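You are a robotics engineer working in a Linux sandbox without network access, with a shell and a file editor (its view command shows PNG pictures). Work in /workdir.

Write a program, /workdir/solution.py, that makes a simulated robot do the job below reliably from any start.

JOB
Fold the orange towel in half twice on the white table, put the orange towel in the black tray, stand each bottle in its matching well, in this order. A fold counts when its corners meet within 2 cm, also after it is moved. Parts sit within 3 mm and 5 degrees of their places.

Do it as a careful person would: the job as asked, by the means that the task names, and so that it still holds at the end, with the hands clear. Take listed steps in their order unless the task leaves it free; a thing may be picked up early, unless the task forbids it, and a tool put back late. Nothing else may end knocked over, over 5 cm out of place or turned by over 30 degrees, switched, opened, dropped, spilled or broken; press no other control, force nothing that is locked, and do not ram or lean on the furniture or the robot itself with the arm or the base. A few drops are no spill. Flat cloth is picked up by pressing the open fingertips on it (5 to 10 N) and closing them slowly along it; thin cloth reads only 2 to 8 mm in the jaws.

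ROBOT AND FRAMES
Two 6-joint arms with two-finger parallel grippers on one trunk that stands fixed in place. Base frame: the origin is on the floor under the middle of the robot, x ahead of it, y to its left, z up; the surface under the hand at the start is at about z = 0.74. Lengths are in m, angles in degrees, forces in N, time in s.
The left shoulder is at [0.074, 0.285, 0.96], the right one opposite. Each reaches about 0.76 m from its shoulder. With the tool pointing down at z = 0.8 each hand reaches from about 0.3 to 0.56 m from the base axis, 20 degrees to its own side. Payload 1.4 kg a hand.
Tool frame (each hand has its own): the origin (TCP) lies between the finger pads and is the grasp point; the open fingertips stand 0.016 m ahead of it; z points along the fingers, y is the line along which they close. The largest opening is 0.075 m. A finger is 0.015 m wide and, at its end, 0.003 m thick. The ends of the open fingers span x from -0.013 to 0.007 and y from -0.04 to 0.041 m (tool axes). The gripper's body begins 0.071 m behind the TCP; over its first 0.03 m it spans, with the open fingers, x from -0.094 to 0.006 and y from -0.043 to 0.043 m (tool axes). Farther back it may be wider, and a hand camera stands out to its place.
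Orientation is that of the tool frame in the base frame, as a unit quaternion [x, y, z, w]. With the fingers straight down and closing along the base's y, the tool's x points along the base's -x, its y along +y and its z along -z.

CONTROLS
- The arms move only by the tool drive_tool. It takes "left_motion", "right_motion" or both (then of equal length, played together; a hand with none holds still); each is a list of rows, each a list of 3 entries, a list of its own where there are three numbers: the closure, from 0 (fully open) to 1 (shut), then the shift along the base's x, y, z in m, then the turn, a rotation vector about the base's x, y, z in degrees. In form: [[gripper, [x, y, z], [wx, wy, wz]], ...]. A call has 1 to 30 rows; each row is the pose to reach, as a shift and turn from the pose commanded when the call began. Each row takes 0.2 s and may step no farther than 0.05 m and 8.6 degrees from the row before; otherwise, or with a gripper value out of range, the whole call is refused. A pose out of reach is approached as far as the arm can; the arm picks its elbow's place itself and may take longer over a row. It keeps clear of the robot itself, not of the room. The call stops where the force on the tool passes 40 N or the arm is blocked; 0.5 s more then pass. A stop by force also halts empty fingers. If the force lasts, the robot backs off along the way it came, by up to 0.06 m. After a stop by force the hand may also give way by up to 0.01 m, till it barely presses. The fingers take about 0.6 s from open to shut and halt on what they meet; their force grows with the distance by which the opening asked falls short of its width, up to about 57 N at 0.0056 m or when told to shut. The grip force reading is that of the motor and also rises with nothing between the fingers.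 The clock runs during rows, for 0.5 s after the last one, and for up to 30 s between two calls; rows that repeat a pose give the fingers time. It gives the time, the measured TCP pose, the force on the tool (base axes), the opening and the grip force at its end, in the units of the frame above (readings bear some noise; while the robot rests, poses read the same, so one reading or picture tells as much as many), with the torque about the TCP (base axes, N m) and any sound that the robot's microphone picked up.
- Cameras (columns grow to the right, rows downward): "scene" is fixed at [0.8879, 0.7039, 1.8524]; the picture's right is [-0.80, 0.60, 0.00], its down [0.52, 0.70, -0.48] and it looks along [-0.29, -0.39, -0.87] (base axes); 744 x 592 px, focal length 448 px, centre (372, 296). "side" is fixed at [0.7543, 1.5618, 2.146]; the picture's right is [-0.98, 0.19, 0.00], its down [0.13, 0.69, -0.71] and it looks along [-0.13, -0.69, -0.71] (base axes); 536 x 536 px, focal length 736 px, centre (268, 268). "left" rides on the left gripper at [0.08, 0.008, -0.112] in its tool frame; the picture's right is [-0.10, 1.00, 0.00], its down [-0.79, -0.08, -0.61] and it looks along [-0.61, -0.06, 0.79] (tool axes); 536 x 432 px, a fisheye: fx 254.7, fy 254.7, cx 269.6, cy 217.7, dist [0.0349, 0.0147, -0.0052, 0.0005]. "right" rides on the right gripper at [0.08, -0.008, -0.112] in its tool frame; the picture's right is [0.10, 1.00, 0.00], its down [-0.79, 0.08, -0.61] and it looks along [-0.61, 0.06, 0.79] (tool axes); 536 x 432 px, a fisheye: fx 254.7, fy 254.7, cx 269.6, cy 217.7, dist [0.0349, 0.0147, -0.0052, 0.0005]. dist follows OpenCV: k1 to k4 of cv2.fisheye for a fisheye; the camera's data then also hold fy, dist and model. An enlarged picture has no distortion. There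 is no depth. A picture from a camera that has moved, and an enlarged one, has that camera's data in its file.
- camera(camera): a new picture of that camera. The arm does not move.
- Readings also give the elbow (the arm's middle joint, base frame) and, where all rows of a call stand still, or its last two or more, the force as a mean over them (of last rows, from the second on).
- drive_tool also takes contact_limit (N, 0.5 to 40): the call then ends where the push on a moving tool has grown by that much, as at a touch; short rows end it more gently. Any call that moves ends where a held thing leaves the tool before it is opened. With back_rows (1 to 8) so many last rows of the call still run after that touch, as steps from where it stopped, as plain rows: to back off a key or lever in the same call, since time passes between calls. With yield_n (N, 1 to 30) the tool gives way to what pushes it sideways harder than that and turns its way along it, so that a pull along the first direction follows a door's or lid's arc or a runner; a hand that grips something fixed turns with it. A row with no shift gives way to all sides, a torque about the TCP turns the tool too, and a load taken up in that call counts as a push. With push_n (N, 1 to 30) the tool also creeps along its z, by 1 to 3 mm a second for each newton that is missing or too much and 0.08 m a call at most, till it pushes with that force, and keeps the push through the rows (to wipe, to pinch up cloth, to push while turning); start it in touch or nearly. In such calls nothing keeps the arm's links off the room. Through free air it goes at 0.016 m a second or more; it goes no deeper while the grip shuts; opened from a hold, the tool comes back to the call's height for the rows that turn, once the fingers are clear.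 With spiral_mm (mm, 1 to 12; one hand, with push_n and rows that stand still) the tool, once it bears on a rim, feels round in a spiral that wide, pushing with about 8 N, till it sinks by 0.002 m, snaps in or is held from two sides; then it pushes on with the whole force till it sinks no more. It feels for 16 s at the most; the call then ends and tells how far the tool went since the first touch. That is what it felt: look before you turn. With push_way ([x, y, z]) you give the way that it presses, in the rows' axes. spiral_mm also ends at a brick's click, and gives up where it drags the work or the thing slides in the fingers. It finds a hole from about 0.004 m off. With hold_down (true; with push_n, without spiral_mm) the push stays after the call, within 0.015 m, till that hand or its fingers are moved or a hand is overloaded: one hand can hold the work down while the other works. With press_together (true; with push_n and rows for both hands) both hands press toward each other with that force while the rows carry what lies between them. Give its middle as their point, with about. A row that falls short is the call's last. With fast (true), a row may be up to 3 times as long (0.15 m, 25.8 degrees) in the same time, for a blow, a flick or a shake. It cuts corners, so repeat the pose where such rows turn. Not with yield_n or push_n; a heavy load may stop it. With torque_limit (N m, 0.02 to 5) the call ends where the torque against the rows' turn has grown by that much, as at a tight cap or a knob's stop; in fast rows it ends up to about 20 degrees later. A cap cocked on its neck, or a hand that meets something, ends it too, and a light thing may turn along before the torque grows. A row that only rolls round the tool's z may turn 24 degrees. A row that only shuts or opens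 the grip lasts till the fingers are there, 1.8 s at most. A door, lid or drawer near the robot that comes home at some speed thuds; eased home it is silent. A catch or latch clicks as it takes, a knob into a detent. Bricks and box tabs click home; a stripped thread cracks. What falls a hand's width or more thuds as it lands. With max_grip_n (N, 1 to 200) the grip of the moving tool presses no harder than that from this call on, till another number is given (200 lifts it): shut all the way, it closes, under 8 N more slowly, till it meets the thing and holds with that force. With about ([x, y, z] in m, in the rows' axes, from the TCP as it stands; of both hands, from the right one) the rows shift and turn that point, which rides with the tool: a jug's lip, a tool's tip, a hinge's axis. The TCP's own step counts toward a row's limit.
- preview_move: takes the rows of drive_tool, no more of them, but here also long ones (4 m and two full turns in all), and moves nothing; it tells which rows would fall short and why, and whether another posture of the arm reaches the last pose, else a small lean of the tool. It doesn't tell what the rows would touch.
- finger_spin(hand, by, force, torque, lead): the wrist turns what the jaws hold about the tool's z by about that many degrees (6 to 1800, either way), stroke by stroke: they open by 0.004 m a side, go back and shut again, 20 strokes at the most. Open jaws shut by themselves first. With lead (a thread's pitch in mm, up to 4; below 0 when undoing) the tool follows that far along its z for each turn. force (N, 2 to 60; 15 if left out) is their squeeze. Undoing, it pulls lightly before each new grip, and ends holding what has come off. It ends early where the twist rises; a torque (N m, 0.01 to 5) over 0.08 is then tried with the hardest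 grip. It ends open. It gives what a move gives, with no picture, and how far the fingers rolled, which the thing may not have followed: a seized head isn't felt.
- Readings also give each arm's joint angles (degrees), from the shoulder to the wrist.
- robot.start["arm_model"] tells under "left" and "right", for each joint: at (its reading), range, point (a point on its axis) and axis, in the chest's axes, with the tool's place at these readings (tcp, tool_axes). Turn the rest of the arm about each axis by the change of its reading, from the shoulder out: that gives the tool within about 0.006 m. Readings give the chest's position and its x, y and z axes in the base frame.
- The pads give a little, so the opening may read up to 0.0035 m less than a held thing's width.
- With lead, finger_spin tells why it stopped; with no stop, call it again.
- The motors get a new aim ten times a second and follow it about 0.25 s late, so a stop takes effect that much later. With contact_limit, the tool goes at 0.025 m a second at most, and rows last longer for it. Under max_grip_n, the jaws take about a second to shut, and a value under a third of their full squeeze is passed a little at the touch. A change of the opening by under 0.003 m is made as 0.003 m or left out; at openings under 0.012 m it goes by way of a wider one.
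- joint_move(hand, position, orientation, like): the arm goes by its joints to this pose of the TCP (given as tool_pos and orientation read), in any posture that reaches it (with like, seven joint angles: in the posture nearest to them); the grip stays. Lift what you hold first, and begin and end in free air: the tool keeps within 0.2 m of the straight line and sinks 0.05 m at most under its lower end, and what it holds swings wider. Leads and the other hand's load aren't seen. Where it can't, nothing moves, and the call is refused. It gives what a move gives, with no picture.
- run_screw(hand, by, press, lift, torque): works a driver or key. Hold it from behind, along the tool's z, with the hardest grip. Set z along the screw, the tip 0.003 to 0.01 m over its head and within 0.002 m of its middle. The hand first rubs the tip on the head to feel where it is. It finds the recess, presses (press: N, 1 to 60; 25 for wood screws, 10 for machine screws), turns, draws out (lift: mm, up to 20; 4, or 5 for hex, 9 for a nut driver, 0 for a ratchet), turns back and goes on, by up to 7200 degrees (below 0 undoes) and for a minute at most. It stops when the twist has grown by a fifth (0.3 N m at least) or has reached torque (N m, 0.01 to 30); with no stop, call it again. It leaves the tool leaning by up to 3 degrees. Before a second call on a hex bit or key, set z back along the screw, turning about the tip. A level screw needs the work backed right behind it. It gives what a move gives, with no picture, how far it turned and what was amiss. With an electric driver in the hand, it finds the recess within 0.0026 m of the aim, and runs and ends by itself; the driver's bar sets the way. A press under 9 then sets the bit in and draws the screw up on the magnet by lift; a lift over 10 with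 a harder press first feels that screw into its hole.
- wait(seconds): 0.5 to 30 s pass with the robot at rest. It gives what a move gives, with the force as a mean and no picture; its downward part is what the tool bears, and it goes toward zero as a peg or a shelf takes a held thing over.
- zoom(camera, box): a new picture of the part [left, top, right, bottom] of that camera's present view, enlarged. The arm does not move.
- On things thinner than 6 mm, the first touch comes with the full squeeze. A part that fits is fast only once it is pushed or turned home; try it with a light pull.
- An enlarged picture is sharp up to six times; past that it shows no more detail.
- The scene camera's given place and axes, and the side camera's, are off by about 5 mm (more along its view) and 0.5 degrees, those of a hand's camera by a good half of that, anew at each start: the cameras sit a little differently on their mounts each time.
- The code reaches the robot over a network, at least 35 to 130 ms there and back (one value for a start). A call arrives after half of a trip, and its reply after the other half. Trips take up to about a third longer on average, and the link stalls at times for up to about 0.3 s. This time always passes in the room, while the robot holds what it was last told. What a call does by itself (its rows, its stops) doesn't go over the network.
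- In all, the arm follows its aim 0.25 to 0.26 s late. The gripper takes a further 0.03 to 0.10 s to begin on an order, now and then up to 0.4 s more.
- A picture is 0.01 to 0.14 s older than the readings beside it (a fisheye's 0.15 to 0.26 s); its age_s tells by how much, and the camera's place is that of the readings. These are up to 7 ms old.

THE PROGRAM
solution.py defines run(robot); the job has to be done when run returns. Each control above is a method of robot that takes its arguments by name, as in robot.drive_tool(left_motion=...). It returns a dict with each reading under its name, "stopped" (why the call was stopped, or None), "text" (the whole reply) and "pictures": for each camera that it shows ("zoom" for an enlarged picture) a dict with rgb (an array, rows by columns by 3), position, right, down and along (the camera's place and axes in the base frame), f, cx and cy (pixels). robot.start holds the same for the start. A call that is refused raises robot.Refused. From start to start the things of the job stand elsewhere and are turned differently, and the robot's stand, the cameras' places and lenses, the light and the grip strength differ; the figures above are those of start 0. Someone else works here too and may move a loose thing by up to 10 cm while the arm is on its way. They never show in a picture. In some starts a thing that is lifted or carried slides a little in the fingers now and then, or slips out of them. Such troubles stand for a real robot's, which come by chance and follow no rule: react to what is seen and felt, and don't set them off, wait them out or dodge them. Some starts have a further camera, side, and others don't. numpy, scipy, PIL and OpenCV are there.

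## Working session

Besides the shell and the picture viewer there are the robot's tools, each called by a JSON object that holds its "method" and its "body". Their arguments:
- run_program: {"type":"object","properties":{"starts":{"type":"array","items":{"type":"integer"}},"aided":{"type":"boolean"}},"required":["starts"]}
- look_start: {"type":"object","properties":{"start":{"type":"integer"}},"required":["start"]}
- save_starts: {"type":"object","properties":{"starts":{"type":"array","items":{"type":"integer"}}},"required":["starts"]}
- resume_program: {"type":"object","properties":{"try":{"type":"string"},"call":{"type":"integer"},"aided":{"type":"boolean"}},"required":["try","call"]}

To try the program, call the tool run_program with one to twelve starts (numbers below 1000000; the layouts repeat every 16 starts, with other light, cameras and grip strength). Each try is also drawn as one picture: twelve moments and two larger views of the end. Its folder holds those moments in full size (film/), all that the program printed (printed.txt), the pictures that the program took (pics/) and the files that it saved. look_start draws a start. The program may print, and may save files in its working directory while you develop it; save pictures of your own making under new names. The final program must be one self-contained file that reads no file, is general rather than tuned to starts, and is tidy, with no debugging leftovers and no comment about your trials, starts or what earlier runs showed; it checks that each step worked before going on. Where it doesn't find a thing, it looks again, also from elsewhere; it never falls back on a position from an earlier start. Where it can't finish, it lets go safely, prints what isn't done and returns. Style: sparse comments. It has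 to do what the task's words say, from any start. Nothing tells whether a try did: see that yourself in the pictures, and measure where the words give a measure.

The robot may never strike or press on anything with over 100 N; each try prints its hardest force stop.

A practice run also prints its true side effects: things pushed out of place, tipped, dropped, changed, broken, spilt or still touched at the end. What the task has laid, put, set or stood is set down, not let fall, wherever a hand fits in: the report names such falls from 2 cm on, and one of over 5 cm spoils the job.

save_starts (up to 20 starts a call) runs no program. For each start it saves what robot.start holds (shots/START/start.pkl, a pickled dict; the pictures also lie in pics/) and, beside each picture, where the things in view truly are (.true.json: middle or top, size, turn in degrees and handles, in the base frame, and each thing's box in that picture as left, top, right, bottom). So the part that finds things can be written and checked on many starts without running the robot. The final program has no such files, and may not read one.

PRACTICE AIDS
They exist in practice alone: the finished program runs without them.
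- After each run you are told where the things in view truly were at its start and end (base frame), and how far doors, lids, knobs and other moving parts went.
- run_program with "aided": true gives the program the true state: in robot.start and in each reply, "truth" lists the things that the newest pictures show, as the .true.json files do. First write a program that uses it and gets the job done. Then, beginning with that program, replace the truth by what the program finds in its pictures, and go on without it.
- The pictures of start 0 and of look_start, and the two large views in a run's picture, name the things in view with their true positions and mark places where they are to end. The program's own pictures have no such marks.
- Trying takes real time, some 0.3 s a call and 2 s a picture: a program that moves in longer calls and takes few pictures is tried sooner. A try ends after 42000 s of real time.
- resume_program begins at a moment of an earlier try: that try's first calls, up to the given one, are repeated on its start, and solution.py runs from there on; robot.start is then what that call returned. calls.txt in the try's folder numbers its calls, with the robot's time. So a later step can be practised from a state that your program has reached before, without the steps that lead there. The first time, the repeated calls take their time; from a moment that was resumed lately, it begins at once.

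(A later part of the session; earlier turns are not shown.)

View /workdir/runs/174_start304/film.png

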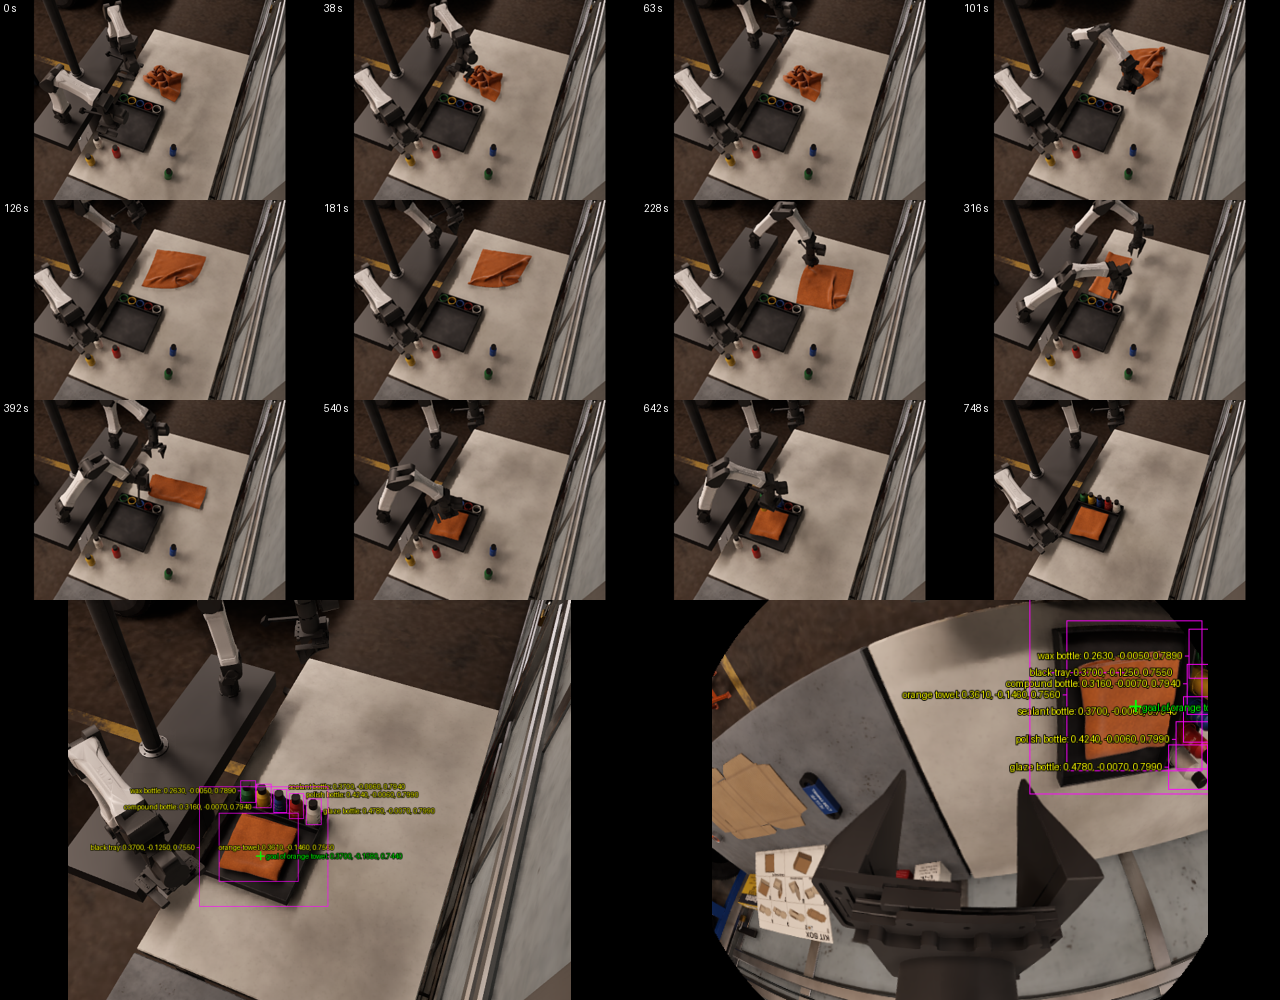

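```bash
cd /workdir && cmp solution.py dev/final_174.py && echo same && wc -l solution.py && ls dev | head -80 && ls src && wc -l src/*
```

```text
same
1975 solution.py
all.sh
b.sh
base.py
batch.sh
c1.py
c2.py
c3.py
cal_views.pkl
crop.py
dbg.py
dbg2.py
e1.py
e10.py
e11.py
e12.py
e13.py
e14.py
e15.py
e16.py
e2.py
e3.py
e4.py
e5.py
e6.py
e7.py
e8.py
e9.py
f1.py
f10.py
f11.py
f12.py
f13.py
f14.py
f2.py
f3.py
f4.py
f5.py
f6.py
f7.py
f8.py
f9.py
f_towel_drawout.py
final_174.py
fl.py
last.sh
lg.sh
mk.sh
mo.py
mont.py
off.py
old_f_towel_045.py
p.py
pl.py
pulls.py
pv.py
pw.py
q.py
r.sh
s2.py
s_b2.py
s_bite.py
s_bot.py
s_d2.py
s_d3.py
s_d4.py
s_dr.py
s_f1.py
s_f2.py
s_f3.py
s_f4.py
s_fa.py
s_fb.py
s_fl.py
s_fl0.py
s_g2.py
s_h1.py
s_hang.py
s_hg.py
s_in.py
s_ir.py
a_geometry.py
b_view.py
c_things.py
d_arm.py
e_cloth.py
f_towel.py
g_bottles.py
h_run.py
    95 src/a_geometry.py
   130 src/b_view.py
   245 src/c_things.py
   306 src/d_arm.py
   267 src/e_cloth.py
   523 src/f_towel.py
   411 src/g_bottles.py
    58 src/h_run.py
  2035 total
```

```bash
cd /workdir && cat src/f*.py
```

```text
PATIENCE, MOST_PULLS = 10, 70
SLACK = [a + b for a in (0, 180) for b in range(-45, 46, 15)]
Hold = namedtuple('Hold', 'inset bite bank opening yaw tilt faces hem beyond')
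HOLDS_BY_LAYERS = {1: (Hold(0.024, 0.022, 4, 0.068, 0, -20, ONE_LAYER, 0.039, (0.003, -0.016)),
                       Hold(0.024, 0.022, 4, 0.068, 0, -20, ONE_LAYER, 0.039, (-0.002, -0.011))),
                   2: (Hold(0.02, 0.018, 22, 0.075, 0, 28, ROLLED, 0.0, (0.003, 0.0)),
                       Hold(0.03, 0.027, 12, 0.072, -180, 28, TWO_LAYERS, 0.05, (0.0225, 0.006)))}
PLEATED = np.array([[0, 0.004], [-0.004, 0.003]])


def carry(rig, paths, step):
    arrived = rig.together(paths, step)
    if any(arm.width < 0.001 for arm in paths):
        raise Setback('the towel left the fingers')
    if not arrived:
        raise Setback('the arms were held up')


class HeldEdge:
    """The near edge of the towel, held by its two corners and folded away from the robot.

    A loose corner is pinched up into a hem, which uses up some of its length (more if it is pleated) and springs open when let go.
    The first fold is laid a little to one side, as its outer layer loses length in the second.
    """

    def __init__(self, rig, tray, right, left, layers):
        self.rig, self.tray, self.layers, self.corners = rig, tray, layers, {rig.right: right, rig.left: left}
        self.sign, self.holds = {rig.right: 1, rig.left: -1}, dict(zip(self.corners, HOLDS_BY_LAYERS[layers]))
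        self.across, self.thick = heading(left.tip - right.tip), 0.005 * layers - 0.001
        self.span, self.pleated, self.inset, self.tilt, self.grips = SIDE / layers, False, {}, {}, {}
        for arm, hold in self.holds.items():
            offset = hold.bite * way(self.across - 90) + self.sign[arm] * hold.inset * way(self.across)
            self.grips[arm] = offset, grip_rot(arm, self.corners[arm].tip + offset, self.across + hold.yaw, (0, -10, 10),
                                               leaning(self.across - 90, hold.bank), hold.tilt)
        self.reachable = all(rot is not None for _, rot in self.grips.values())

    def take(self):
        """Grips both corners, notes how far in from the sides the fingers have shut, and gives the edge's middle."""
        left, tips = self.rig.left, []
        left.travel(*left.eased(at(self.corners[left].tip + [0.02, 0.02], TABLE + 0.15), self.grips[left][1]))
        for arm, corner in self.corners.items():
            tip, grip = scoop(arm, corner, *self.grips[arm], self.holds[arm].opening, corner_near, self.holds[arm].faces)
            self.tilt[arm] = math.degrees(math.asin(arm.rot[:2, 2] @ way(self.across + self.holds[arm].yaw)))
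            self.inset[arm] = (grip - tip + self.grips[arm][0]) / 2 @ way(self.across) * self.sign[arm] - 0.002
            tips.append(tip)
        if self.layers == 2:
            self.span = (tips[1] - tips[0]) @ way(self.across)
        elif any(arm.width > 0.008 for arm in self.holds):
            self.pleated = True
            self.holds = {arm: hold._replace(beyond=hold.beyond + less) for (arm, hold), less in zip(self.holds.items(), PLEATED)}
        LOG('insets', list(self.inset.values()), dist(*tips), self.across, list(self.tilt.values()))
        LOG('snap', self.rig, at(sum(tips) / 2, 0.77), 0.04 + self.span / 2)
        return sum(tips) / 2

    def pose(self, arm, lower, short, height, bank, across):
        """The pose that holds a corner so far short of its lower one, and so high."""
        hold, ahead = self.holds[arm], way(across - 90)
        flap = at((SIDE / 2 - short) * ahead, height)
        point = at(lower - SIDE / 2 * ahead + self.sign[arm] * self.inset[arm] * way(across), arm.floor) + flap - hold.hem * unit(flap)
        return arm.eased(point, leaning(across - 90, bank) @ tool_rot(across + hold.yaw, self.tilt[arm]))

    def move(self, legs, step=0.03):
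        carry(self.rig, {arm: [leg[arm] for leg in legs] for arm in self.sign}, step)

    def sweep(self, middle, *legs, across=90):
        """Moves the edge through legs of (short, height, bank), as measured from the middle of the far edge."""
        self.move([{arm: self.pose(arm, middle - sign * (self.span - 0.006) / 2 * way(across), *leg, across)
                    for arm, sign in self.sign.items()} for leg in legs])

    def lower_corners(self, middle):
        """The free corners as each hand sees its own, and the heading of their edge; None if they lie badly."""
        lower = {}
        for arm, sign in self.sign.items():
            guess, out = middle - [0, sign * self.span / 2], way(-45 * sign)
            shape = Shape.find(arm.look(), guess, 0.15, arm.floor + self.thick)
            good = [c.tip for c in (shape.corners + [shape.extreme(out)] if shape else [])
                    if (c.clean > 0.4 or self.layers > 1) and c.out @ out > 0.85 and dist(c.tip, guess) < 0.08]
            LOG('lower', arm.hand, guess, shape and [(c.tip, c.clean) for c in shape.corners if dist(c.tip, guess) < 0.09])
            if not good:
                return None
            lower[arm] = max(good, key=lambda tip: tip @ out)
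        edge = lower[self.rig.left] - lower[self.rig.right]
        LOG('edge', np.linalg.norm(edge), heading(edge))
        return (lower, heading(edge)) if abs(np.linalg.norm(edge) - self.span) < 0.02 * self.layers and abs(heading(edge) - 90) < 10 * self.layers else None

    def land(self, lower, across):
        """Sets the held corners down on the free ones, along a path that brings the fold no farther than its place."""
        sag, ahead = {arm: np.zeros(3) for arm in lower}, way(across - 90)

        def over(short, height):
            slack = np.array([0, max(0, self.span - dist(*lower.values()))]) / 2
            return {arm: self.pose(arm, tip + (self.holds[arm].beyond - self.sign[arm] * slack) @ way([across - 90, across]) + sag[arm][:2],
                                   short, height + 1.5 * self.thick + sag[arm][2], -30, across) for arm, tip in lower.items()}

        for legs in ([(0.085, 0.104)], [(0.064, 0.099), (0.043, 0.069), (0.03, 0.044)]):
            self.move([over(*leg) for leg in legs], 0.015)
            sag = {arm: arm.aim - arm.pos for arm in lower}
        for arm, sign in self.sign.items():
            view = self.tray.hide_wells(arm.look()) if arm is self.rig.right else arm.look()
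            seen = corner_near(view, lower[arm], way(across - 90 - 45 * sign), arm.floor + self.holds[arm].faces, 0.025)
            LOG('lower', arm.hand, None if seen is None else 1000 * (seen - lower[arm]), 1000 * (arm.aim - arm.pos))
            lower[arm] = lower[arm] if seen is None else seen
        self.move([over(0.019, 0.024), over(0.011, 0.012)], 0.01)
        LOG('tips', [(1000 * (arm.tips - at(tip, arm.floor)), round(arm.width, 4), round(math.degrees(math.asin(arm.rot[:2, 2] @ ahead))), round(self.tilt[arm])) for arm, tip in lower.items()])
        LOG('snap', self.rig, at(sum(lower.values()) / 2 - 0.08 * ahead, 0.77), 0.05 + self.span / 2)
        self.unroll({arm: tip + sag[arm][:2] for arm, tip in lower.items() if self.holds[arm].hem}, across, sag)
        for arm in lower:
            if not self.holds[arm].hem:
                arm.open(0.018 + self.thick, 4)
                arm.follow([arm.eased(arm.aim + at(out * ahead, rise), arm.aim_rot, about=np.zeros(3))
                            for out, rise in ((0.019, 0.012), (0.026, 0.06))], 0.02)
        LOG('snap', self.rig, at(sum(lower.values()) / 2 - 0.08 * ahead, 0.77), 0.05 + self.span / 2)

    def unroll(self, lower, across, sag):
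        """Lets go so that the nearer finger flips the hem open."""
        ahead, width = way(across - 90), 0.04

        def pose(arm, short, height):
            hold = self.holds[arm]
            rot, inward = tool_rot(across + hold.yaw, self.tilt[arm]), hold.beyond[1] + self.sign[arm] * self.inset[arm]
            point = at(lower[arm] - short * ahead + inward * way(across), arm.floor + 0.01 * (self.layers - 1) + height + sag[arm][2])
            return arm.eased(point, rot, about=TIPS - np.sign(rot[:2, 1] @ ahead) * np.array([0, width / 2, 0]))

        for arm in lower:
            arm.grip = np.linspace(1, closure(width), 6)
        self.rig.play({arm: arm.steps([pose(arm, 0.066, 0.018)], count=4) + [pose(arm, 0.066, 0.018)] * 3 for arm in lower}, max_grip_n=200)
        legs = (0.058, 0.019), (0.043, 0.026), (0.025, 0.031), (0.005, 0.031), (0.0, 0.06)
        self.rig.together({arm: [pose(arm, *leg) for leg in legs] for arm in lower}, 0.01)

    def stroking(self, arm, tip, short, height, bank, across):
        point = at(tip + np.array([-short, 0.02 * self.sign[arm]]) @ way([across - 90, across]), arm.floor + height)
        return arm.eased(point, leaning(across - 90, bank) @ tool_rot(across + self.holds[arm].yaw, self.tilt[arm]))

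    def smooth(self, corners, across):
        """Strokes out the kinks that the fingers have left in the corners."""
        top = 2 * self.thick
        legs = [(0.045, top + 0.06), (0.045, top + 0.01), (0.012, top + 0.005)] + [(0.012, top / 2 - 0.012)] * 2 + [(0.012, top + 0.1)]
        for arm in corners:
            arm.grip = 1.0
        self.rig.together({arm: [self.stroking(arm, tip, *leg, 0, across) for leg in legs] for arm, tip in corners.items()}, 0.015)

    def iron(self, corners, across):
        """Runs the shut fingers close over the top layer and out to its corners, which opens a hem."""
        top = 2 * LAYER + 0.004
        for arm in reversed(corners):
            arm.travel(*self.stroking(arm, corners[arm], 0.125, top + 0.05, -25, across), 0)
        for legs in ([(0.115, 0.02)], [(0.11, 0), (0.035, 0), (0.015, 0.006), (0, 0.012), (0, 0.1)]):
            sag = {arm: arm.aim - arm.pos for arm in corners}
            self.rig.together({arm: [self.stroking(arm, tip + sag[arm][:2], short, top + rise + sag[arm][2], -25, across) for short, rise in legs]
                               for arm, tip in corners.items()}, 0.008)

    def neaten(self, corners, across):
        """Smooths the corners, works on the top layer while it falls short, and gives what it still lacks."""
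        self.smooth(corners, across)
        for left in (2, 1, 0):
            self.rig.right.park()
            if self.layers == 2:
                return square_up(self.rig.left, corners[self.rig.left], across)
            gap = 0.0
            for arm, sign in self.sign.items():
                corners[arm], short = ledges(self.rig.left, corners[arm], way([across - 90, across - 90 - 90 * sign]), 2)
                gap = max(gap, short[0])
            if gap < 0.013 or not left:
                return gap
            self.iron(corners, across)

    def shake_out(self, end):
        """Hangs the towel up and lays it down again, brushing the table so that the far edge trails."""
        self.sweep(end, (0.05, 0.28, 0), (-0.05, 0.385, 0))
        self.rig.wait()
        LOG('snap', self.rig, at(end, 0.93), 0.28)
        LOG('hands', [1000 * arm.tips for arm in self.sign])
        self.sweep(end, (-0.03, 0.352, 0), (0.06, 0.338, 0), (0.095, 0.3, 0), (0.135, 0.25, 0))

    def fold(self, end, flat):
        """Draws the towel in till the middle of its far edge lies here, folds it over and gives the gap between its corners."""
        self.sweep(self.take() + SIDE * way(self.across - 90), (SIDE - 0.015, 0.06, 15), across=self.across)
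        self.sweep(end, (0.15, 0.16, 12), (0.165, 0.24, 5))
        for attempt in range(3 if self.layers == 1 else 1):
            if attempt or not flat:
                self.shake_out(end)
            LOG('snap', self.rig, at(end - [0.08, 0], 0.83), 0.1 + self.span / 2)
            self.sweep(end, (0.175 + 0.007 * self.pleated, 0.185, 0), (0.125, 0.128, -15) if self.layers == 1 else (0.112, 0.116, -15))
            lower = self.lower_corners(end)
            if lower:
                self.land(*lower)
                return self.neaten(*lower)
        raise Setback('the towel did not lie down straight')


class TowelJob:
    """Spreads the towel beside the tray, folds it twice and lays it in the tray."""

    def __init__(self, rig, tray):
        self.rig, self.tray, self.table = rig, tray, Table(tray)
        self.brink = self.table.low[0] + 0.025
        self.low = np.array([max(self.brink + 0.04, 0.31), tray.middle[1] + TRAY_HALF[1] + 0.05])
        self.least = np.array([max(self.brink + 0.01, 0.26), self.low[1] - 0.035])
        self.middle, self.folds, self.doubled, self.hoists, self.loose = self.low + SIDE / 2, 0, False, 0, 45
        self.gap, self.pulls = 0.0, 0

    def survey(self, half=0.2):
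        """Looks at the towel from above; again if it was seen only in part or at a slant, or not at all."""
        shape, points = None, self.middle + box_rim(np.array([half, half]), 3)
        for shift in ([0, 0], [0.15, 0], [0, 0.2], [0, -0.25], [0.2, 0.2]):
            view, first = self.rig.left.overlook(at(points, TABLE)), shape is None
            shape = Shape.find(view, points.mean(0), table=self.table) or shape
            if shape is None:
                points = self.low + SIDE / 2 + shift + box_rim(np.array([0.2, 0.2]), 3)
            elif first and shape.area > 0.75 * SIDE ** 2 and any(c.clean < 0.3 and shape.masked(c.tip) for c in shape.quad.values()):
                points = np.concatenate([tip + box_rim(np.array([0.02, 0.02]), 1) for tip in shape.oblong()[0]])
            elif first and (shape.hidden.mean() > 0.15 or shape.hidden[shape.rim[:, 0] < shape.middle[0]].any()
                            or shape.area < 0.065 and dist(view.pos[:2], shape.middle) > 0.16):
                points = (shape.rim + unit(shape.rim - shape.middle) * (0.06 * shape.hidden[:, None] + 0.01))[::15]
            else:
                break
        if shape is None:
            raise Setback('the towel is not to be seen')
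        self.middle = shape.middle
        LOG('shape', shape)
        return shape

    def ready(self, shape):
        """Whether the hands can take the near corners, and the towel lies flat or, after many pulls, can at least be shaken out."""
        right, left, base = shape.quad['NR'], shape.quad['NL'], self.rig.right.kin.base
        spread = shape.flat or self.pulls > PATIENCE and shape.whole(right, left)
        return (spread and abs(heading(left.tip - right.tip) - 90) < 22 and right.tip[1] > self.low[1] - 0.042
                and min(right.tip[0], left.tip[0]) > max(self.brink, 0.275)
                and dist(right.tip, base) < 0.572 and HeldEdge(self.rig, self.tray, right, left, 1).reachable)

    def tip_rot(self, corner):
        """How the left hand takes the towel at a point of its rim; None where it can't, as beside the tray or over the table's edge."""
        if corner.tip[0] > max(self.brink - 0.005, 0.22) and self.tray.gap(corner.tip - 0.02 * corner.out) > 0.03:
            return grip_rot(self.rig.left, corner.tip, heading(corner.out), SLACK)

    def unfurling(self, shape, pulled):
        """Corners worth dragging while the towel is rumpled, each with its goal, the best first."""
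< truncated lines 238-277 >
..., goal in itertools.chain(pulls, self.unfurling(shape, pulled)):
            if (goal > self.least).all() and self.tip_rot(corner) is not None:
                LOG('pull', (0.0, name, corner, self.within_reach(goal)))
                return name, corner, self.within_reach(goal)
        return 'C', Corner(shape.middle, way(0), 0.0, 180.0), self.low + SIDE / 2

    def grab(self, corner, misses):
        """Pinches a corner with the left hand, farther in if it is ragged or was missed; gives the hand's turn and how far in."""
        rot = self.tip_rot(corner)
        inset, *how = (0.015, 0.06, tip_near, 0.007) if corner.clean > 0.6 and not misses else (0.03 + 0.01 * min(misses, 3), 0.07, None, 1)
        pinch(self.rig.left, corner, -corner.out * inset, rot, *how)
        return rot, inset

    def drag(self, corner, goal, misses):
        arm, (rot, inset) = self.rig.left, self.grab(corner, misses)
        yaw = heading(-rot[:, 0])
        spin = np.clip(wrap(heading(goal - self.low - SIDE / 2) - heading(corner.out)), -45, 45)
        spin = wrap(np.clip(wrap(yaw + spin - arm.radial(goal)), -90, 90) + arm.radial(goal) - yaw)
        start, end = arm.tips[:2], goal - way(heading(corner.out) + spin) * inset
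        path = [arm.eased(at(start + (end - start) * t, arm.floor + 0.03), turn(UP, spin * t) @ rot) for t in (0.25, 0.5, 0.75, 1)]
        arm.follow(path + [arm.eased(at(end, arm.floor + 0.012), path[-1][1])], 0.03)
        let_go(arm)

    def untuck(self, shape, name):
        """Lifts an edge beyond a corner that is turned under, so that this falls out, and sets it down with the corner trailing."""
        arm, opposite, ends = self.rig.left, shape.neighbour(name, 2), [shape.neighbour(name, k) for k in (1, 3)]
        missing = sum(ends) - opposite
        gone = shape.nearest(missing) - missing
        for end in sorted(ends, key=lambda end: -unit(end - missing) @ gone):
            back = unit(end - missing)
            hang = float(np.clip(2 * gone @ back + 0.025, 0.08, 0.095))
            edge = Corner(shape.nearest(missing + (hang + 0.02) * back), unit(end - opposite), 0.0, 180.0)
            rot = self.tip_rot(edge)
            if rot is not None:
                break
        LOG('pull', (0.0, 'untuck', edge, missing))
        grip = pinch(arm, edge, -0.018 * edge.out, rot, 0.055, None, 1)[1]
        legs = (-0.2, 0.1, 0.5), (-0.5, 0.3, 1.1), (-0.5, 0.3, 1.1), (-0.3, 0.42, 0.8), (0, 0.53, 0.5), (0.22, 0.6, 0.17)
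        arm.follow([arm.eased(at(grip + hang * (far * back - inward * edge.out), arm.floor + hang * height), rot) for far, inward, height in legs], 0.02)
        LOG('snap', self.rig, at(grip, 0.78), 0.17)
        let_go(arm)
        corner = self.survey().corner(heading(0.6 * edge.out - back))
        LOG('pull', (0.0, 'freed', corner, missing))
        self.drag(corner._replace(clean=1.0), self.within_reach(missing + 0.03 * unit(missing - opposite)), 0)

    def hoist(self, shape, misses):
        """Hangs the towel from a corner, so that its layers fall apart, and lays it down trailing."""
        corners = [shape.corner(out) for out in np.roll((45, 315, 135, 225), -self.hoists)]
        corners = [corner for corner in corners if self.tip_rot(corner) is not None] + [Corner(shape.middle, way(0), 0.0, 180.0)]
        corner = max(corners, key=lambda corner: corner.clean > 0.6)
        LOG('pull', (0.0, 'hoist', corner, self.low))
        arm, rot, legs = self.rig.left, self.grab(corner, misses)[0], [(0.12, 0.2, 0.3), (0.25, 0.27, 0.47), (0.25, 0.27, 0.47)]
        self.hoists += 1
        carry(self.rig, {arm: [arm.eased(at(self.low + leg[:2], TABLE + leg[2]), rot) for leg in legs]}, 0.035)
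        LOG('snap', self.rig, at(self.low + [0.25, 0.27], 0.98), 0.3)
        legs = [(0.23, 0.26, 0.39), (0.16, 0.2, 0.27), (0.08, 0.12, 0.13), (0.03, 0.06, 0.035), (0.02, 0.05, 0.015)]
        arm.follow([arm.eased(at(self.low + leg[:2], arm.floor + leg[2]), rot) for leg in legs], 0.03)
        let_go(arm)
        self.middle, self.doubled = self.low + 0.18, False

    @staticmethod
    def tucked(streak):
        """The corner that has stayed short of its place through these pulls and shapes, though drawn taut twice, or None."""
        short = {name: min((sum(max(shape.lack(name, k), 0) for k in (1, 2, 3)) for _, shape in streak), default=0) for name in DIAGONALS}
        name = max(short, key=short.get)
        taut = sum(wrap(DIAGONALS.get(pull, 0) - DIAGONALS[name], 180) == 0 for pull, _ in streak)
        return name if short[name] > 0.055 and taut > 1 else None

    def spread(self):
        pulled, streak, misses, rumpled = [], [], 0, 0
        while self.pulls < MOST_PULLS:
            self.pulls += 1
            shape = self.survey(0.21 if pulled or self.hoists else 0.15)
            if self.ready(shape):
                return shape
            if not misses:
                streak = streak + [(pulled and pulled[-1] or 'C', shape)] if shape.area > 0.75 * SIDE ** 2 and not shape.flat else []
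            rumpled = (rumpled + 1) * (shape.area < 0.72 * SIDE ** 2)
            name, corner, goal = self.next_pull(shape, pulled)
            tucked = self.tucked(streak)
            try:
                if self.doubled or rumpled > 9:
                    self.hoist(shape, misses)
                    pulled, rumpled = [], 0
                elif tucked:
                    pulled, streak = pulled + ['C'], []
                    self.untuck(shape, tucked)
                else:
                    self.drag(corner, goal, misses)
                    pulled.append(name)
                misses = 0
            except Setback as setback:
                LOG('setback', setback)
                let_go(self.rig.left)
                pulled, misses = pulled + [name] * (misses > 0), misses + 1
        raise Setback('the towel would not lie flat')

    def fold_across(self):
        shape = self.spread()
        LOG('stage', 'fold1', shape.flat)
        self.fold(HeldEdge(self.rig, self.tray, shape.quad['NR'], shape.quad['NL'], 1), max(self.brink + 0.17, 0.42), shape.flat)

    def fold(self, edge, far, flat=True):
        end = np.array([far, self.low[1] + edge.span / 2])
        self.gap, self.middle = edge.fold(end, flat), end - [SIDE / 4, 0]

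    def measure(self):
        """The outline and its rectangle, if the towel lies as it should after the folds so far."""
        shape = self.survey(SIDE / self.folds / 3 + 0.05)
        box, full = shape.oblong()
        size = sorted([dist(box[0], box[1]), dist(box[0], box[3])])
        self.along = wrap(heading(max(box[1] - box[0], box[3] - box[0], key=np.linalg.norm)) + 45, 180) - 45
        LOG('oblong', size, full, heading(box[1] - box[0]))
        LOG('snap', self.rig, at(shape.middle, 0.75), SIDE / self.folds * 0.65)
        whole = [full > 0.8 and abs(size[0] - SIDE / 2) < 0.035 and abs(size[1] - long) < 0.025 + long / 12 for long in (SIDE, SIDE / 2)]
        if not whole[self.folds - 1]:
            self.folds, self.doubled = whole[0] + 2 * whole[1], not any(whole) and shape.area < 0.65 * SIDE ** 2
            raise Setback('the fold came out crooked')
        return shape, box

    def slide(self, arm, start, goal, spin, yaws=range(-120, 121, 10)):
        """Presses the open fingers on the middle of the folded towel and moves it along, turning it by spin."""
        yaw = min(yaws, key=lambda a: max(abs(a - arm.radial(start)), abs(a + spin - arm.radial(goal(1)))))
        pose = lambda xy, z, share: arm.eased(at(xy, z), tool_rot(yaw + spin * share), 22)
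        arm.travel(*pose(start, TABLE + 0.06, 0), MAX_OPEN)
        sag = (arm.aim - arm.pos)[:2]
        arm.follow([pose(start + sag, z, 0) for z in (TABLE + 0.035, TABLE - 0.006)], 0.008)
        LOG('press', 1000 * (arm.tips - at(start, TABLE)), rig_force(arm))
        shares = np.linspace(0, 1, 5 + int(abs(spin) / 6))[1:]
        arm.follow([pose(start + (goal(t) - start) * min(1, 2 * t) + sag, TABLE - 0.006, t) for t in shares], 0.015)
        arm.shift(UP * 0.06)
        self.middle = goal(1)

    def swivel(self, box):
        """Turns the strip till it points away from the robot."""
        along = self.along
        goal = lambda t: np.array([0.355 + SIDE / 2, self.low[1] + np.abs(way(along * (1 - t))) @ [SIDE / 4, SIDE / 2 + 0.02]])
        self.slide(self.rig.left, box.mean(0), goal, -along - np.clip(along / 4, -9, 9), along + np.array([-270, -90, 90, 270]))

    def fold_along(self):
        for _ in range(4):
            shape, box = self.measure()
            across = heading(box[1] - box[0])
            if dist(box[0], box[1]) < dist(box[0], box[3]) and abs(across - 90) < 15 and box[:2, 0].min() > 0.32:
                edge = HeldEdge(self.rig, self.tray, shape.extreme(way(across + 135)), shape.extreme(way(across + 45)), 2)
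                if edge.reachable:
                    LOG('stage', 'take2')
                    return self.fold(edge, max(self.brink + 0.15, 0.41))
            self.swivel(box)
        raise Setback('the strip could not be turned')

    def line_up(self, place):
        """Brings the folded towel to a place with its last fold towards the tray, and gives the middle of that fold.

        It is turned close by, where the hand stands upright and both fingers bear on it.
        """
        wanted, pivot = heading(self.tray.rot[:, 0]) + 135, np.array([max(self.brink + 0.14, 0.37), self.low[1] + 0.115])
        for left in range(6, -1, -1):
            shape, box = self.measure()
            LOG('order')
            middle = box.mean(0)
            self.loose = heading(max(box - middle, key=lambda v: v @ way(self.loose)))
            spin = wrap(wanted - self.loose)
            LOG('loose', self.loose, spin)
            if abs(spin) < 8 and dist(middle, place) < 0.02 or not left:
                return Corner(shape.nearest(box[[0, 3]].mean(0)), unit(box[0] - box[1]), 0.0, 180.0)
            goal = pivot if abs(spin) > 25 else place + 0.006 * unit(place - middle)
            step = spin / math.ceil(abs(spin) / 115 + 1e-6)
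            self.slide(self.rig.left, middle, lambda t: goal, step + np.clip(step / 4, -9, 9))
            self.loose += 0.9 * step

    def stow(self):
        """Takes the towel by its last fold and draws it low over the wells into the tray.

        The hand grips banked and then rights itself: the slack that this gives the upper layers keeps them from shifting.
        """
        arm, edge = self.rig.right, self.line_up(self.tray.place(0.005, TRAY_HALF[1] + 0.06 + SIDE / 4)[:2])
        self.rig.left.park()
        self.tray = find_tray(arm, self.tray)
        inward, into, offset = heading(-edge.out), heading(self.tray.rot[:, 1]), -0.024 * edge.out
        rot = grip_rot(arm, edge.tip + offset, inward - 90, bank=leaning(inward, 33), least=0)
        start = (at(scoop(arm, edge, offset, rot, MAX_OPEN, edge_near, ROLLED + 0.003)[1], 0) - self.tray.middle) @ self.tray.rot[:, 1]
        pose = lambda y, z, bank: arm.eased(at(self.tray.place(0.005, y), arm.floor + z), leaning(into, bank) @ tool_rot(into - 90))
        end = BAY - SIDE / 4 + 0.026
        LOG('snap', self.rig, at(arm.tips[:2] + [0, 0.06], 0.76), 0.14)
        carry(self.rig, {arm: [pose(start - 0.005, 0.035, 10), pose(0.18, 0.066, -10), pose(0.125, 0.068, -20), pose(0.07, 0.066, -20)]}, 0.02)
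        LOG('bank', round(math.degrees(math.asin(arm.rot[1, 2]))), round(1000 * (arm.tips[2] - TABLE)))
        LOG('snap', self.rig, at(arm.tips[:2] + [0, 0.06], 0.78), 0.16)
        self.middle = self.tray.middle[:2]
        carry(self.rig, {arm: [pose(0.04, 0.05, -27), pose(0, 0.03, -33), pose(-0.05, 0.022, -35), pose(end, 0.02, -35), pose(end, 0.014, -5)]}, 0.02)
        LOG('snap', self.rig, at(arm.tips[:2] + [0, 0.06], 0.76), 0.16)
        arm.grip = np.linspace(1, closure(0.045), 6)
        arm.follow([pose(end, 0.014, -5)] * 7 + [pose(end - 0.004, 0.035, 0), pose(end - 0.004, 0.08, 0), pose(end + 0.02, 0.16, 0)], 0.015, max_grip_n=200)

    def settle(self):
        """Checks that the towel lies within the tray's walls, slides it there if it does not, and checks its corners again."""
        arm = self.rig.right
        for left in (2, 1, 0):
            self.tray = find_tray(arm, self.tray)
            shape, bay = Shape.find(arm.look(), self.tray.middle, 0.35, TABLE + RIM, self.table), self.tray.place(0, BAY)[:2]
            LOG('snap', self.rig, self.tray.place(0, BAY), 0.16)
            if shape is None or self.tray.gap(shape.middle) > 0.03:
                self.folds, self.middle = 2, self.low + SIDE / 2 if shape is None else shape.middle
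                raise Setback('the towel is not in the tray')
            local = (shape.rim - bay) @ self.tray.rot[:2, :2]
            LOG('stowed', 1000 * local.min(0), 1000 * local.max(0), shape.area / SIDE ** 2, shape.oblong()[1])
            if (np.abs(local) < BAY_HALF + 0.008).all():
                across = heading(-self.tray.rot[:, 0])
                self.gap = square_up(arm, shape.extreme(way(across - 45)).tip, across)
                return
            start = bay + np.clip(shape.middle - bay, -0.06, 0.06)
            if left:
                self.slide(arm, start, lambda t: start + bay - shape.middle, 0)
        raise Setback('the towel hangs out of the tray')

    def lay_off(self):
        """Frees both hands after a setback; what they still hold is drawn out along the table, not dropped."""
        rig = self.rig
        for arm in (rig.right, rig.left):
            if arm.grip < 0.9 or arm.width < 0.001:
                let_go(arm)
                arm.park()
        homes = {rig.right: self.low, rig.left: self.low + [0, SIDE / (1 + self.folds)]}
        holding = [arm for arm in homes if arm.grip > 0.9]
        if holding and self.folds < 2:
            legs = [(0.2, 0.3), (0.17, 0.17), (0, 0.06), (0, 0.015)] if max(arm.pos[2] for arm in holding) > TABLE + 0.1 else [(0, 0.015)]
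            rig.together({arm: [arm.eased(at(homes[arm] + [x, 0], arm.floor + z), arm.aim_rot) for x, z in legs] for arm in holding})
        for arm in holding:
            arm.follow([(arm.aim + UP * (arm.floor + 0.02 + RIM * (self.tray.gap(arm.tips) < 0.02) - arm.tips[2]), arm.aim_rot)], 0.02)
            let_go(arm)
            arm.park()

    def work(self):
        """Folds and stows the towel, going back a step where one has failed; tells whether it lies in the tray."""
        for _ in range(7):
            try:
                for self.folds, step in list(enumerate((self.fold_across, self.fold_along, self.stow, self.settle)))[self.folds:]:
                    LOG('stage', step.__name__)
                    step()
                return True
            except Setback as setback:
                LOG('setback', setback)
                self.lay_off()
                if self.folds == 2 and self.tray.gap(self.middle) < 0.03:
                    self.folds = 3
        return False
```

```bash
cd /workdir && cat dev/f12.py; echo ------; cat dev/f13.py; echo ------; cat dev/f14.py; echo -----; cat dev/all.sh; echo ----; cat dev/mk.sh; ls tries 2>/dev/null | tail -3; ls
```

```text
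import sys,glob,re
import numpy as np
np.set_printoptions(precision=2,suppress=True,linewidth=200)
num=lambda s:[float(x) for x in re.findall(r'-?\d+\.?\d*',s)]
rows=[];names=[]
for r in sys.argv[1:]:
  for d in sorted(glob.glob(f'/workdir/runs/{r}_start*')):
    L=open(d+'/log.txt').read()
    if 'stage fold1' not in L or d.endswith('151_start199'): continue
    seg=L.split('stage fold1')[-1].split('stage take2')[0].split('\n')
    g=lambda k:[x.split(k)[1] for x in seg if k in x]
    ob=[j for j,x in enumerate(seg) if '] oblong' in x]
    if not ob: continue
    v=num(next(x for x in seg[ob[0]:] if '] snap' in x).split('snap')[1])
    ins=num(g('] insets')[0]); tp=num(g('] tips')[0]); ti=next(j for j,x in enumerate(seg) if '] tips' in x)
    ll=g('lower left'); guess=num(ll[-2])[:2]; e=num(g('] edge')[-1]); lx=num(ll[-2])[2]-guess[0]
    rr=num(g('lower right')[-2]); 
    rows.append([v[9],v[10],v[3],v[4],1000*num(g('held right')[-1])[0],1000*num(g('held left')[-1])[0],tp[3]*1000,tp[9]*1000,1000*lx,1000*(rr[2]-rr[0]),1000*(num(ll[-2])[3]-guess[1]),1000*(rr[3]-rr[1]),e[1]-90,ins[3]-90,ins[2]*1000-357,ins[4]]); names.append(d[14:])
R=np.array(rows); nm='La Ll Ra Rl hR hL wR wL Lx Rx Ly Ry head across0 len0 tilt'.split()
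C=np.corrcoef(R.T)
for i,n in enumerate(nm): print(f'{n:8} mean {R[:,i].mean():6.1f} sd {R[:,i].std():5.1f}',C[i,:4])
print(' '*12,' '.join(f'{n:>5}' for n in nm))
for n,r in sorted(zip(names,R.tolist()),key=lambda t:t[1][0]-t[1][1]-t[1][3]): print(n,' '.join(f'{x:5.0f}' for x in r))
for k in range(4):
    X=np.c_[np.ones(len(R)),(R[:,4]>8)|(R[:,5]>8),R[:,7]>8,R[:,8],R[:,9],R[:,13],R[:,14]+7,R[:,15]-20]
    b=np.linalg.lstsq(X,R[:,k],rcond=None)[0]; res=R[:,k]-X@b; se=np.sqrt(np.diag(np.linalg.inv(X.T@X)))*res.std()
    print(nm[k],b,b/se,R[:,k].std(),res.std())
------
src=open('/workdir/dev/f10.py').read().split("print(len(T)")[0]
exec(src)
sp=lambda M:np.linalg.norm(M[...,:,None,:]-M[...,None,:,:],axis=-1).max((-1,-2))
soft=lambda s:1/(1+np.exp((20-s)/1.5))
wide=[]
for n in N:
    L=open('/workdir/runs/'+n+'/log.txt').read().split('stage fold1')[-1].split('stage take2')[0]
    wide.append(max(float(re.findall(r'held %s (\S+)'%h,L)[-1]) for h in ('left','right'))>0.008)
wide=np.array(wide)
print('stow',E.mean(0)[1:].ravel(),E.std(0)[1:].ravel())
E=E[sp(E)<18]; print(len(E),E.mean(0)[1:].ravel(),E.std(0)[1:].ravel())
E=E.mean(0)+0.7*(E-E.mean(0))
from scipy.optimize import minimize
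for nm,G in (('narrow',T[~wide]),('wide',T[wide])):
    G=G[G[:,3,0]>-18]
    print(nm,len(G),G.mean(0)[1:].ravel(),G.std(0)[1:].ravel())
    def rate(p):
        dx,dy,s,ay,ly=p
        M=G+np.array([[0,0],[s,ay],[dx+.6*s-.35*s,dy+ay/2+ly/2],[dx+.6*s+.35*s,dy+ay/2-ly/2]])
        s0=sp(M); s1=sp(M[:,None]+E[None])
        return soft(np.maximum(s0[:,None],s1)).mean(),soft(s0).mean(),soft(s1).mean()
    print('now',100*np.array(rate(np.zeros(5))))
    for i,k in enumerate('dx dy s ay ly'.split()):
        print(k,*[f'{v:+d}: '+'/'.join(f'{100*x:.0f}' for x in rate(np.eye(5)[i]*v)) for v in (-6,-4,-2,2,4)],sep='   ')
    b=minimize(lambda p:rate(p)[0]+5e-4*(p**2).sum(),np.zeros(5),method='Powell'); print(b.x,100*np.array(rate(b.x)))
------
import sys,glob,re,ast,numpy as np,itertools,pickle
np.set_printoptions(precision=2,suppress=True,linewidth=220)
num=lambda s:[float(x) for x in re.findall(r'-?\d+\.?\d*',s)]
raws=lambda s:[np.array(ast.literal_eval(x),float) for x in re.findall(r'raw (.*)',s)]
G=lambda s,k:[x.split(k)[1] for x in s.split('\n') if k in x]
D=[]
for r in sys.argv[1:]:
  for d in sorted(glob.glob(f'/workdir/runs/{r}_start*')):
    L=open(d+'/log.txt').read()
    if 'stage take2' not in L or d.endswith('151_start199'): continue
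    one,part=L.split('stage take2')[:2]; one=one.split('stage fold1')[-1]
    if '] tips' not in part: continue
    pre=raws(one)[-1]
    far=np.argsort(-pre[:,0]); f=far[:2][np.argsort(pre[far[:2],2])]; n=far[2:][np.argsort(-pre[far[2:],2])]; o=[*f,*n]
    e=num(G(part,'] edge')[0]); a=np.radians(e[1]-90); u=np.array([[np.cos(a),np.sin(a)],[-np.sin(a),np.cos(a)]])
    RR=[x[o] for x in raws(part.split('] tips')[1])[:3]]
    H,U,A=[(R[:,:2]-R[0,:2])@u.T for R in RR]
    ob=[num(x) for x in G(one,'] oblong')]; gp=[num(x.split('(')[0]) for x in G(one,'] gap')]
    ins=num(G(part,'] insets')[0]); tp=num(G(part,'] tips')[0]); ll=num(G(part,'lower left')[0]); l2=G(part,'lower left')[1]
    sl=num(G(part,'shut left')[0]); hl=num(G(part.split('] insets')[0],'held left')[-1])[0]; hr=num(G(part.split('] insets')[0],'held right')[-1])[0]
    P=pre[o]; v=P[0,:2]-P[3,:2]; v/=np.linalg.norm(v); w=np.array([-v[1],v[0]])
    D.append(dict(name=d[14:],ax=A[1,0],ay=A[1,1],bx=A[2,0],by=A[2,1],cx=A[3,0],cy=A[3,1],ba=A[2,0]-A[1,0],ca=A[3,0]-A[1,0],bc=A[2,0]-A[3,0],
      len1=1000*ob[0][1],len2=1000*ob[-1][1],wid2=1000*ob[-1][0],ledge=gp[-1][-1] if gp and len(gp[-1]) in (2,4) and r>'150' else np.nan,
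      bc0=(P[2,:2]-P[3,:2])@v,bcy0=(P[2,:2]-P[3,:2])@w,hl=1000*hl,hr=1000*hr,wl=1000*tp[9],span=1000*ins[2],across=ins[3],tiltL=ins[5],insL=1000*ins[1],shutx=sl[0],shuty=sl[1],shutz=sl[2],
      Lx=RR[0][1,0]-1000*ll[0],endx=1000*ll[0],endy=1000*ll[1],head=e[1],elen=1000*e[0],tipx=tp[6],tipy=tp[7],tipz=tp[8],bank=tp[10],none='None' in l2,Hba=H[2,0]-H[1,0],Hca=H[3,0]-H[1,0],Hbz=RR[0][2,2]-743,Hcz=RR[0][3,2]-743,z0=RR[0][0,2]-743,za=RR[0][1,2]-743,moved=RR[2][0,0]-RR[0][0,0]))
pickle.dump(D,open('/tmp/D.pkl','wb'))
D=[x for x in D if x['bc']<21]
K=[k for k in D[0] if k!='name']; M={k:np.array([x[k] for x in D],float) for k in K}
T=['ax','bx','ba','ca','bc','by','cy']
print(len(D),' '*22,T)
for k in K:
    ok=~np.isnan(M[k]); print(f'{k:7} {M[k][ok].mean():7.1f} {M[k][ok].std():5.1f}',np.array([np.corrcoef(M[k][ok],M[t][ok])[0,1] for t in T]))
-----
cd /workdir; r=$1
for d in runs/${r}_start*; do echo -n "${d#*start}:"; grep -E '\] (shape|pull|stage fold1|gap)' $d/log.txt | awk '$3=="shape"{printf " %d", $4*100} $3=="pull"{if ($5=="hoist") printf "H"; else if ($5=="untuck") printf "U"} $3=="stage"{printf " FOLD"} $3=="gap"{sub(/.*gap /,""); sub(/\].*/,"]"); printf " %s", $0}'; echo; grep -E 'setback|crash|Error|force on|traymoved' $d/log.txt | cut -c1-110 | sed 's/^/     /' | head -8; done
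python3 dev/f1.py $r | sed 's/tilt.*| R/R/' | cut -c1-42 | paste - - -; python3 dev/f3.py $r; python3 dev/f5.py $r | cut -c1-82
----
#!/bin/bash
# mk.sh [stage] : dev build (with dev/s_STAGE.py as entry) ; mk.sh final : the program without logging
cd /workdir
if [ "$1" = final ]; then
  cat src/[a-h]_*.py | grep -v '^ *LOG(' > solution.py
else
  cat src/[a-h]_*.py dev/dbg2.py > solution.py
  [ -n "$1" ] && cat dev/s_$1.py >> solution.py
fi
python3 -m py_compile solution.py && rm -rf __pycache__ && wc -l solution.py
dev
pics
runs
shots
solution.py
src
start0
```

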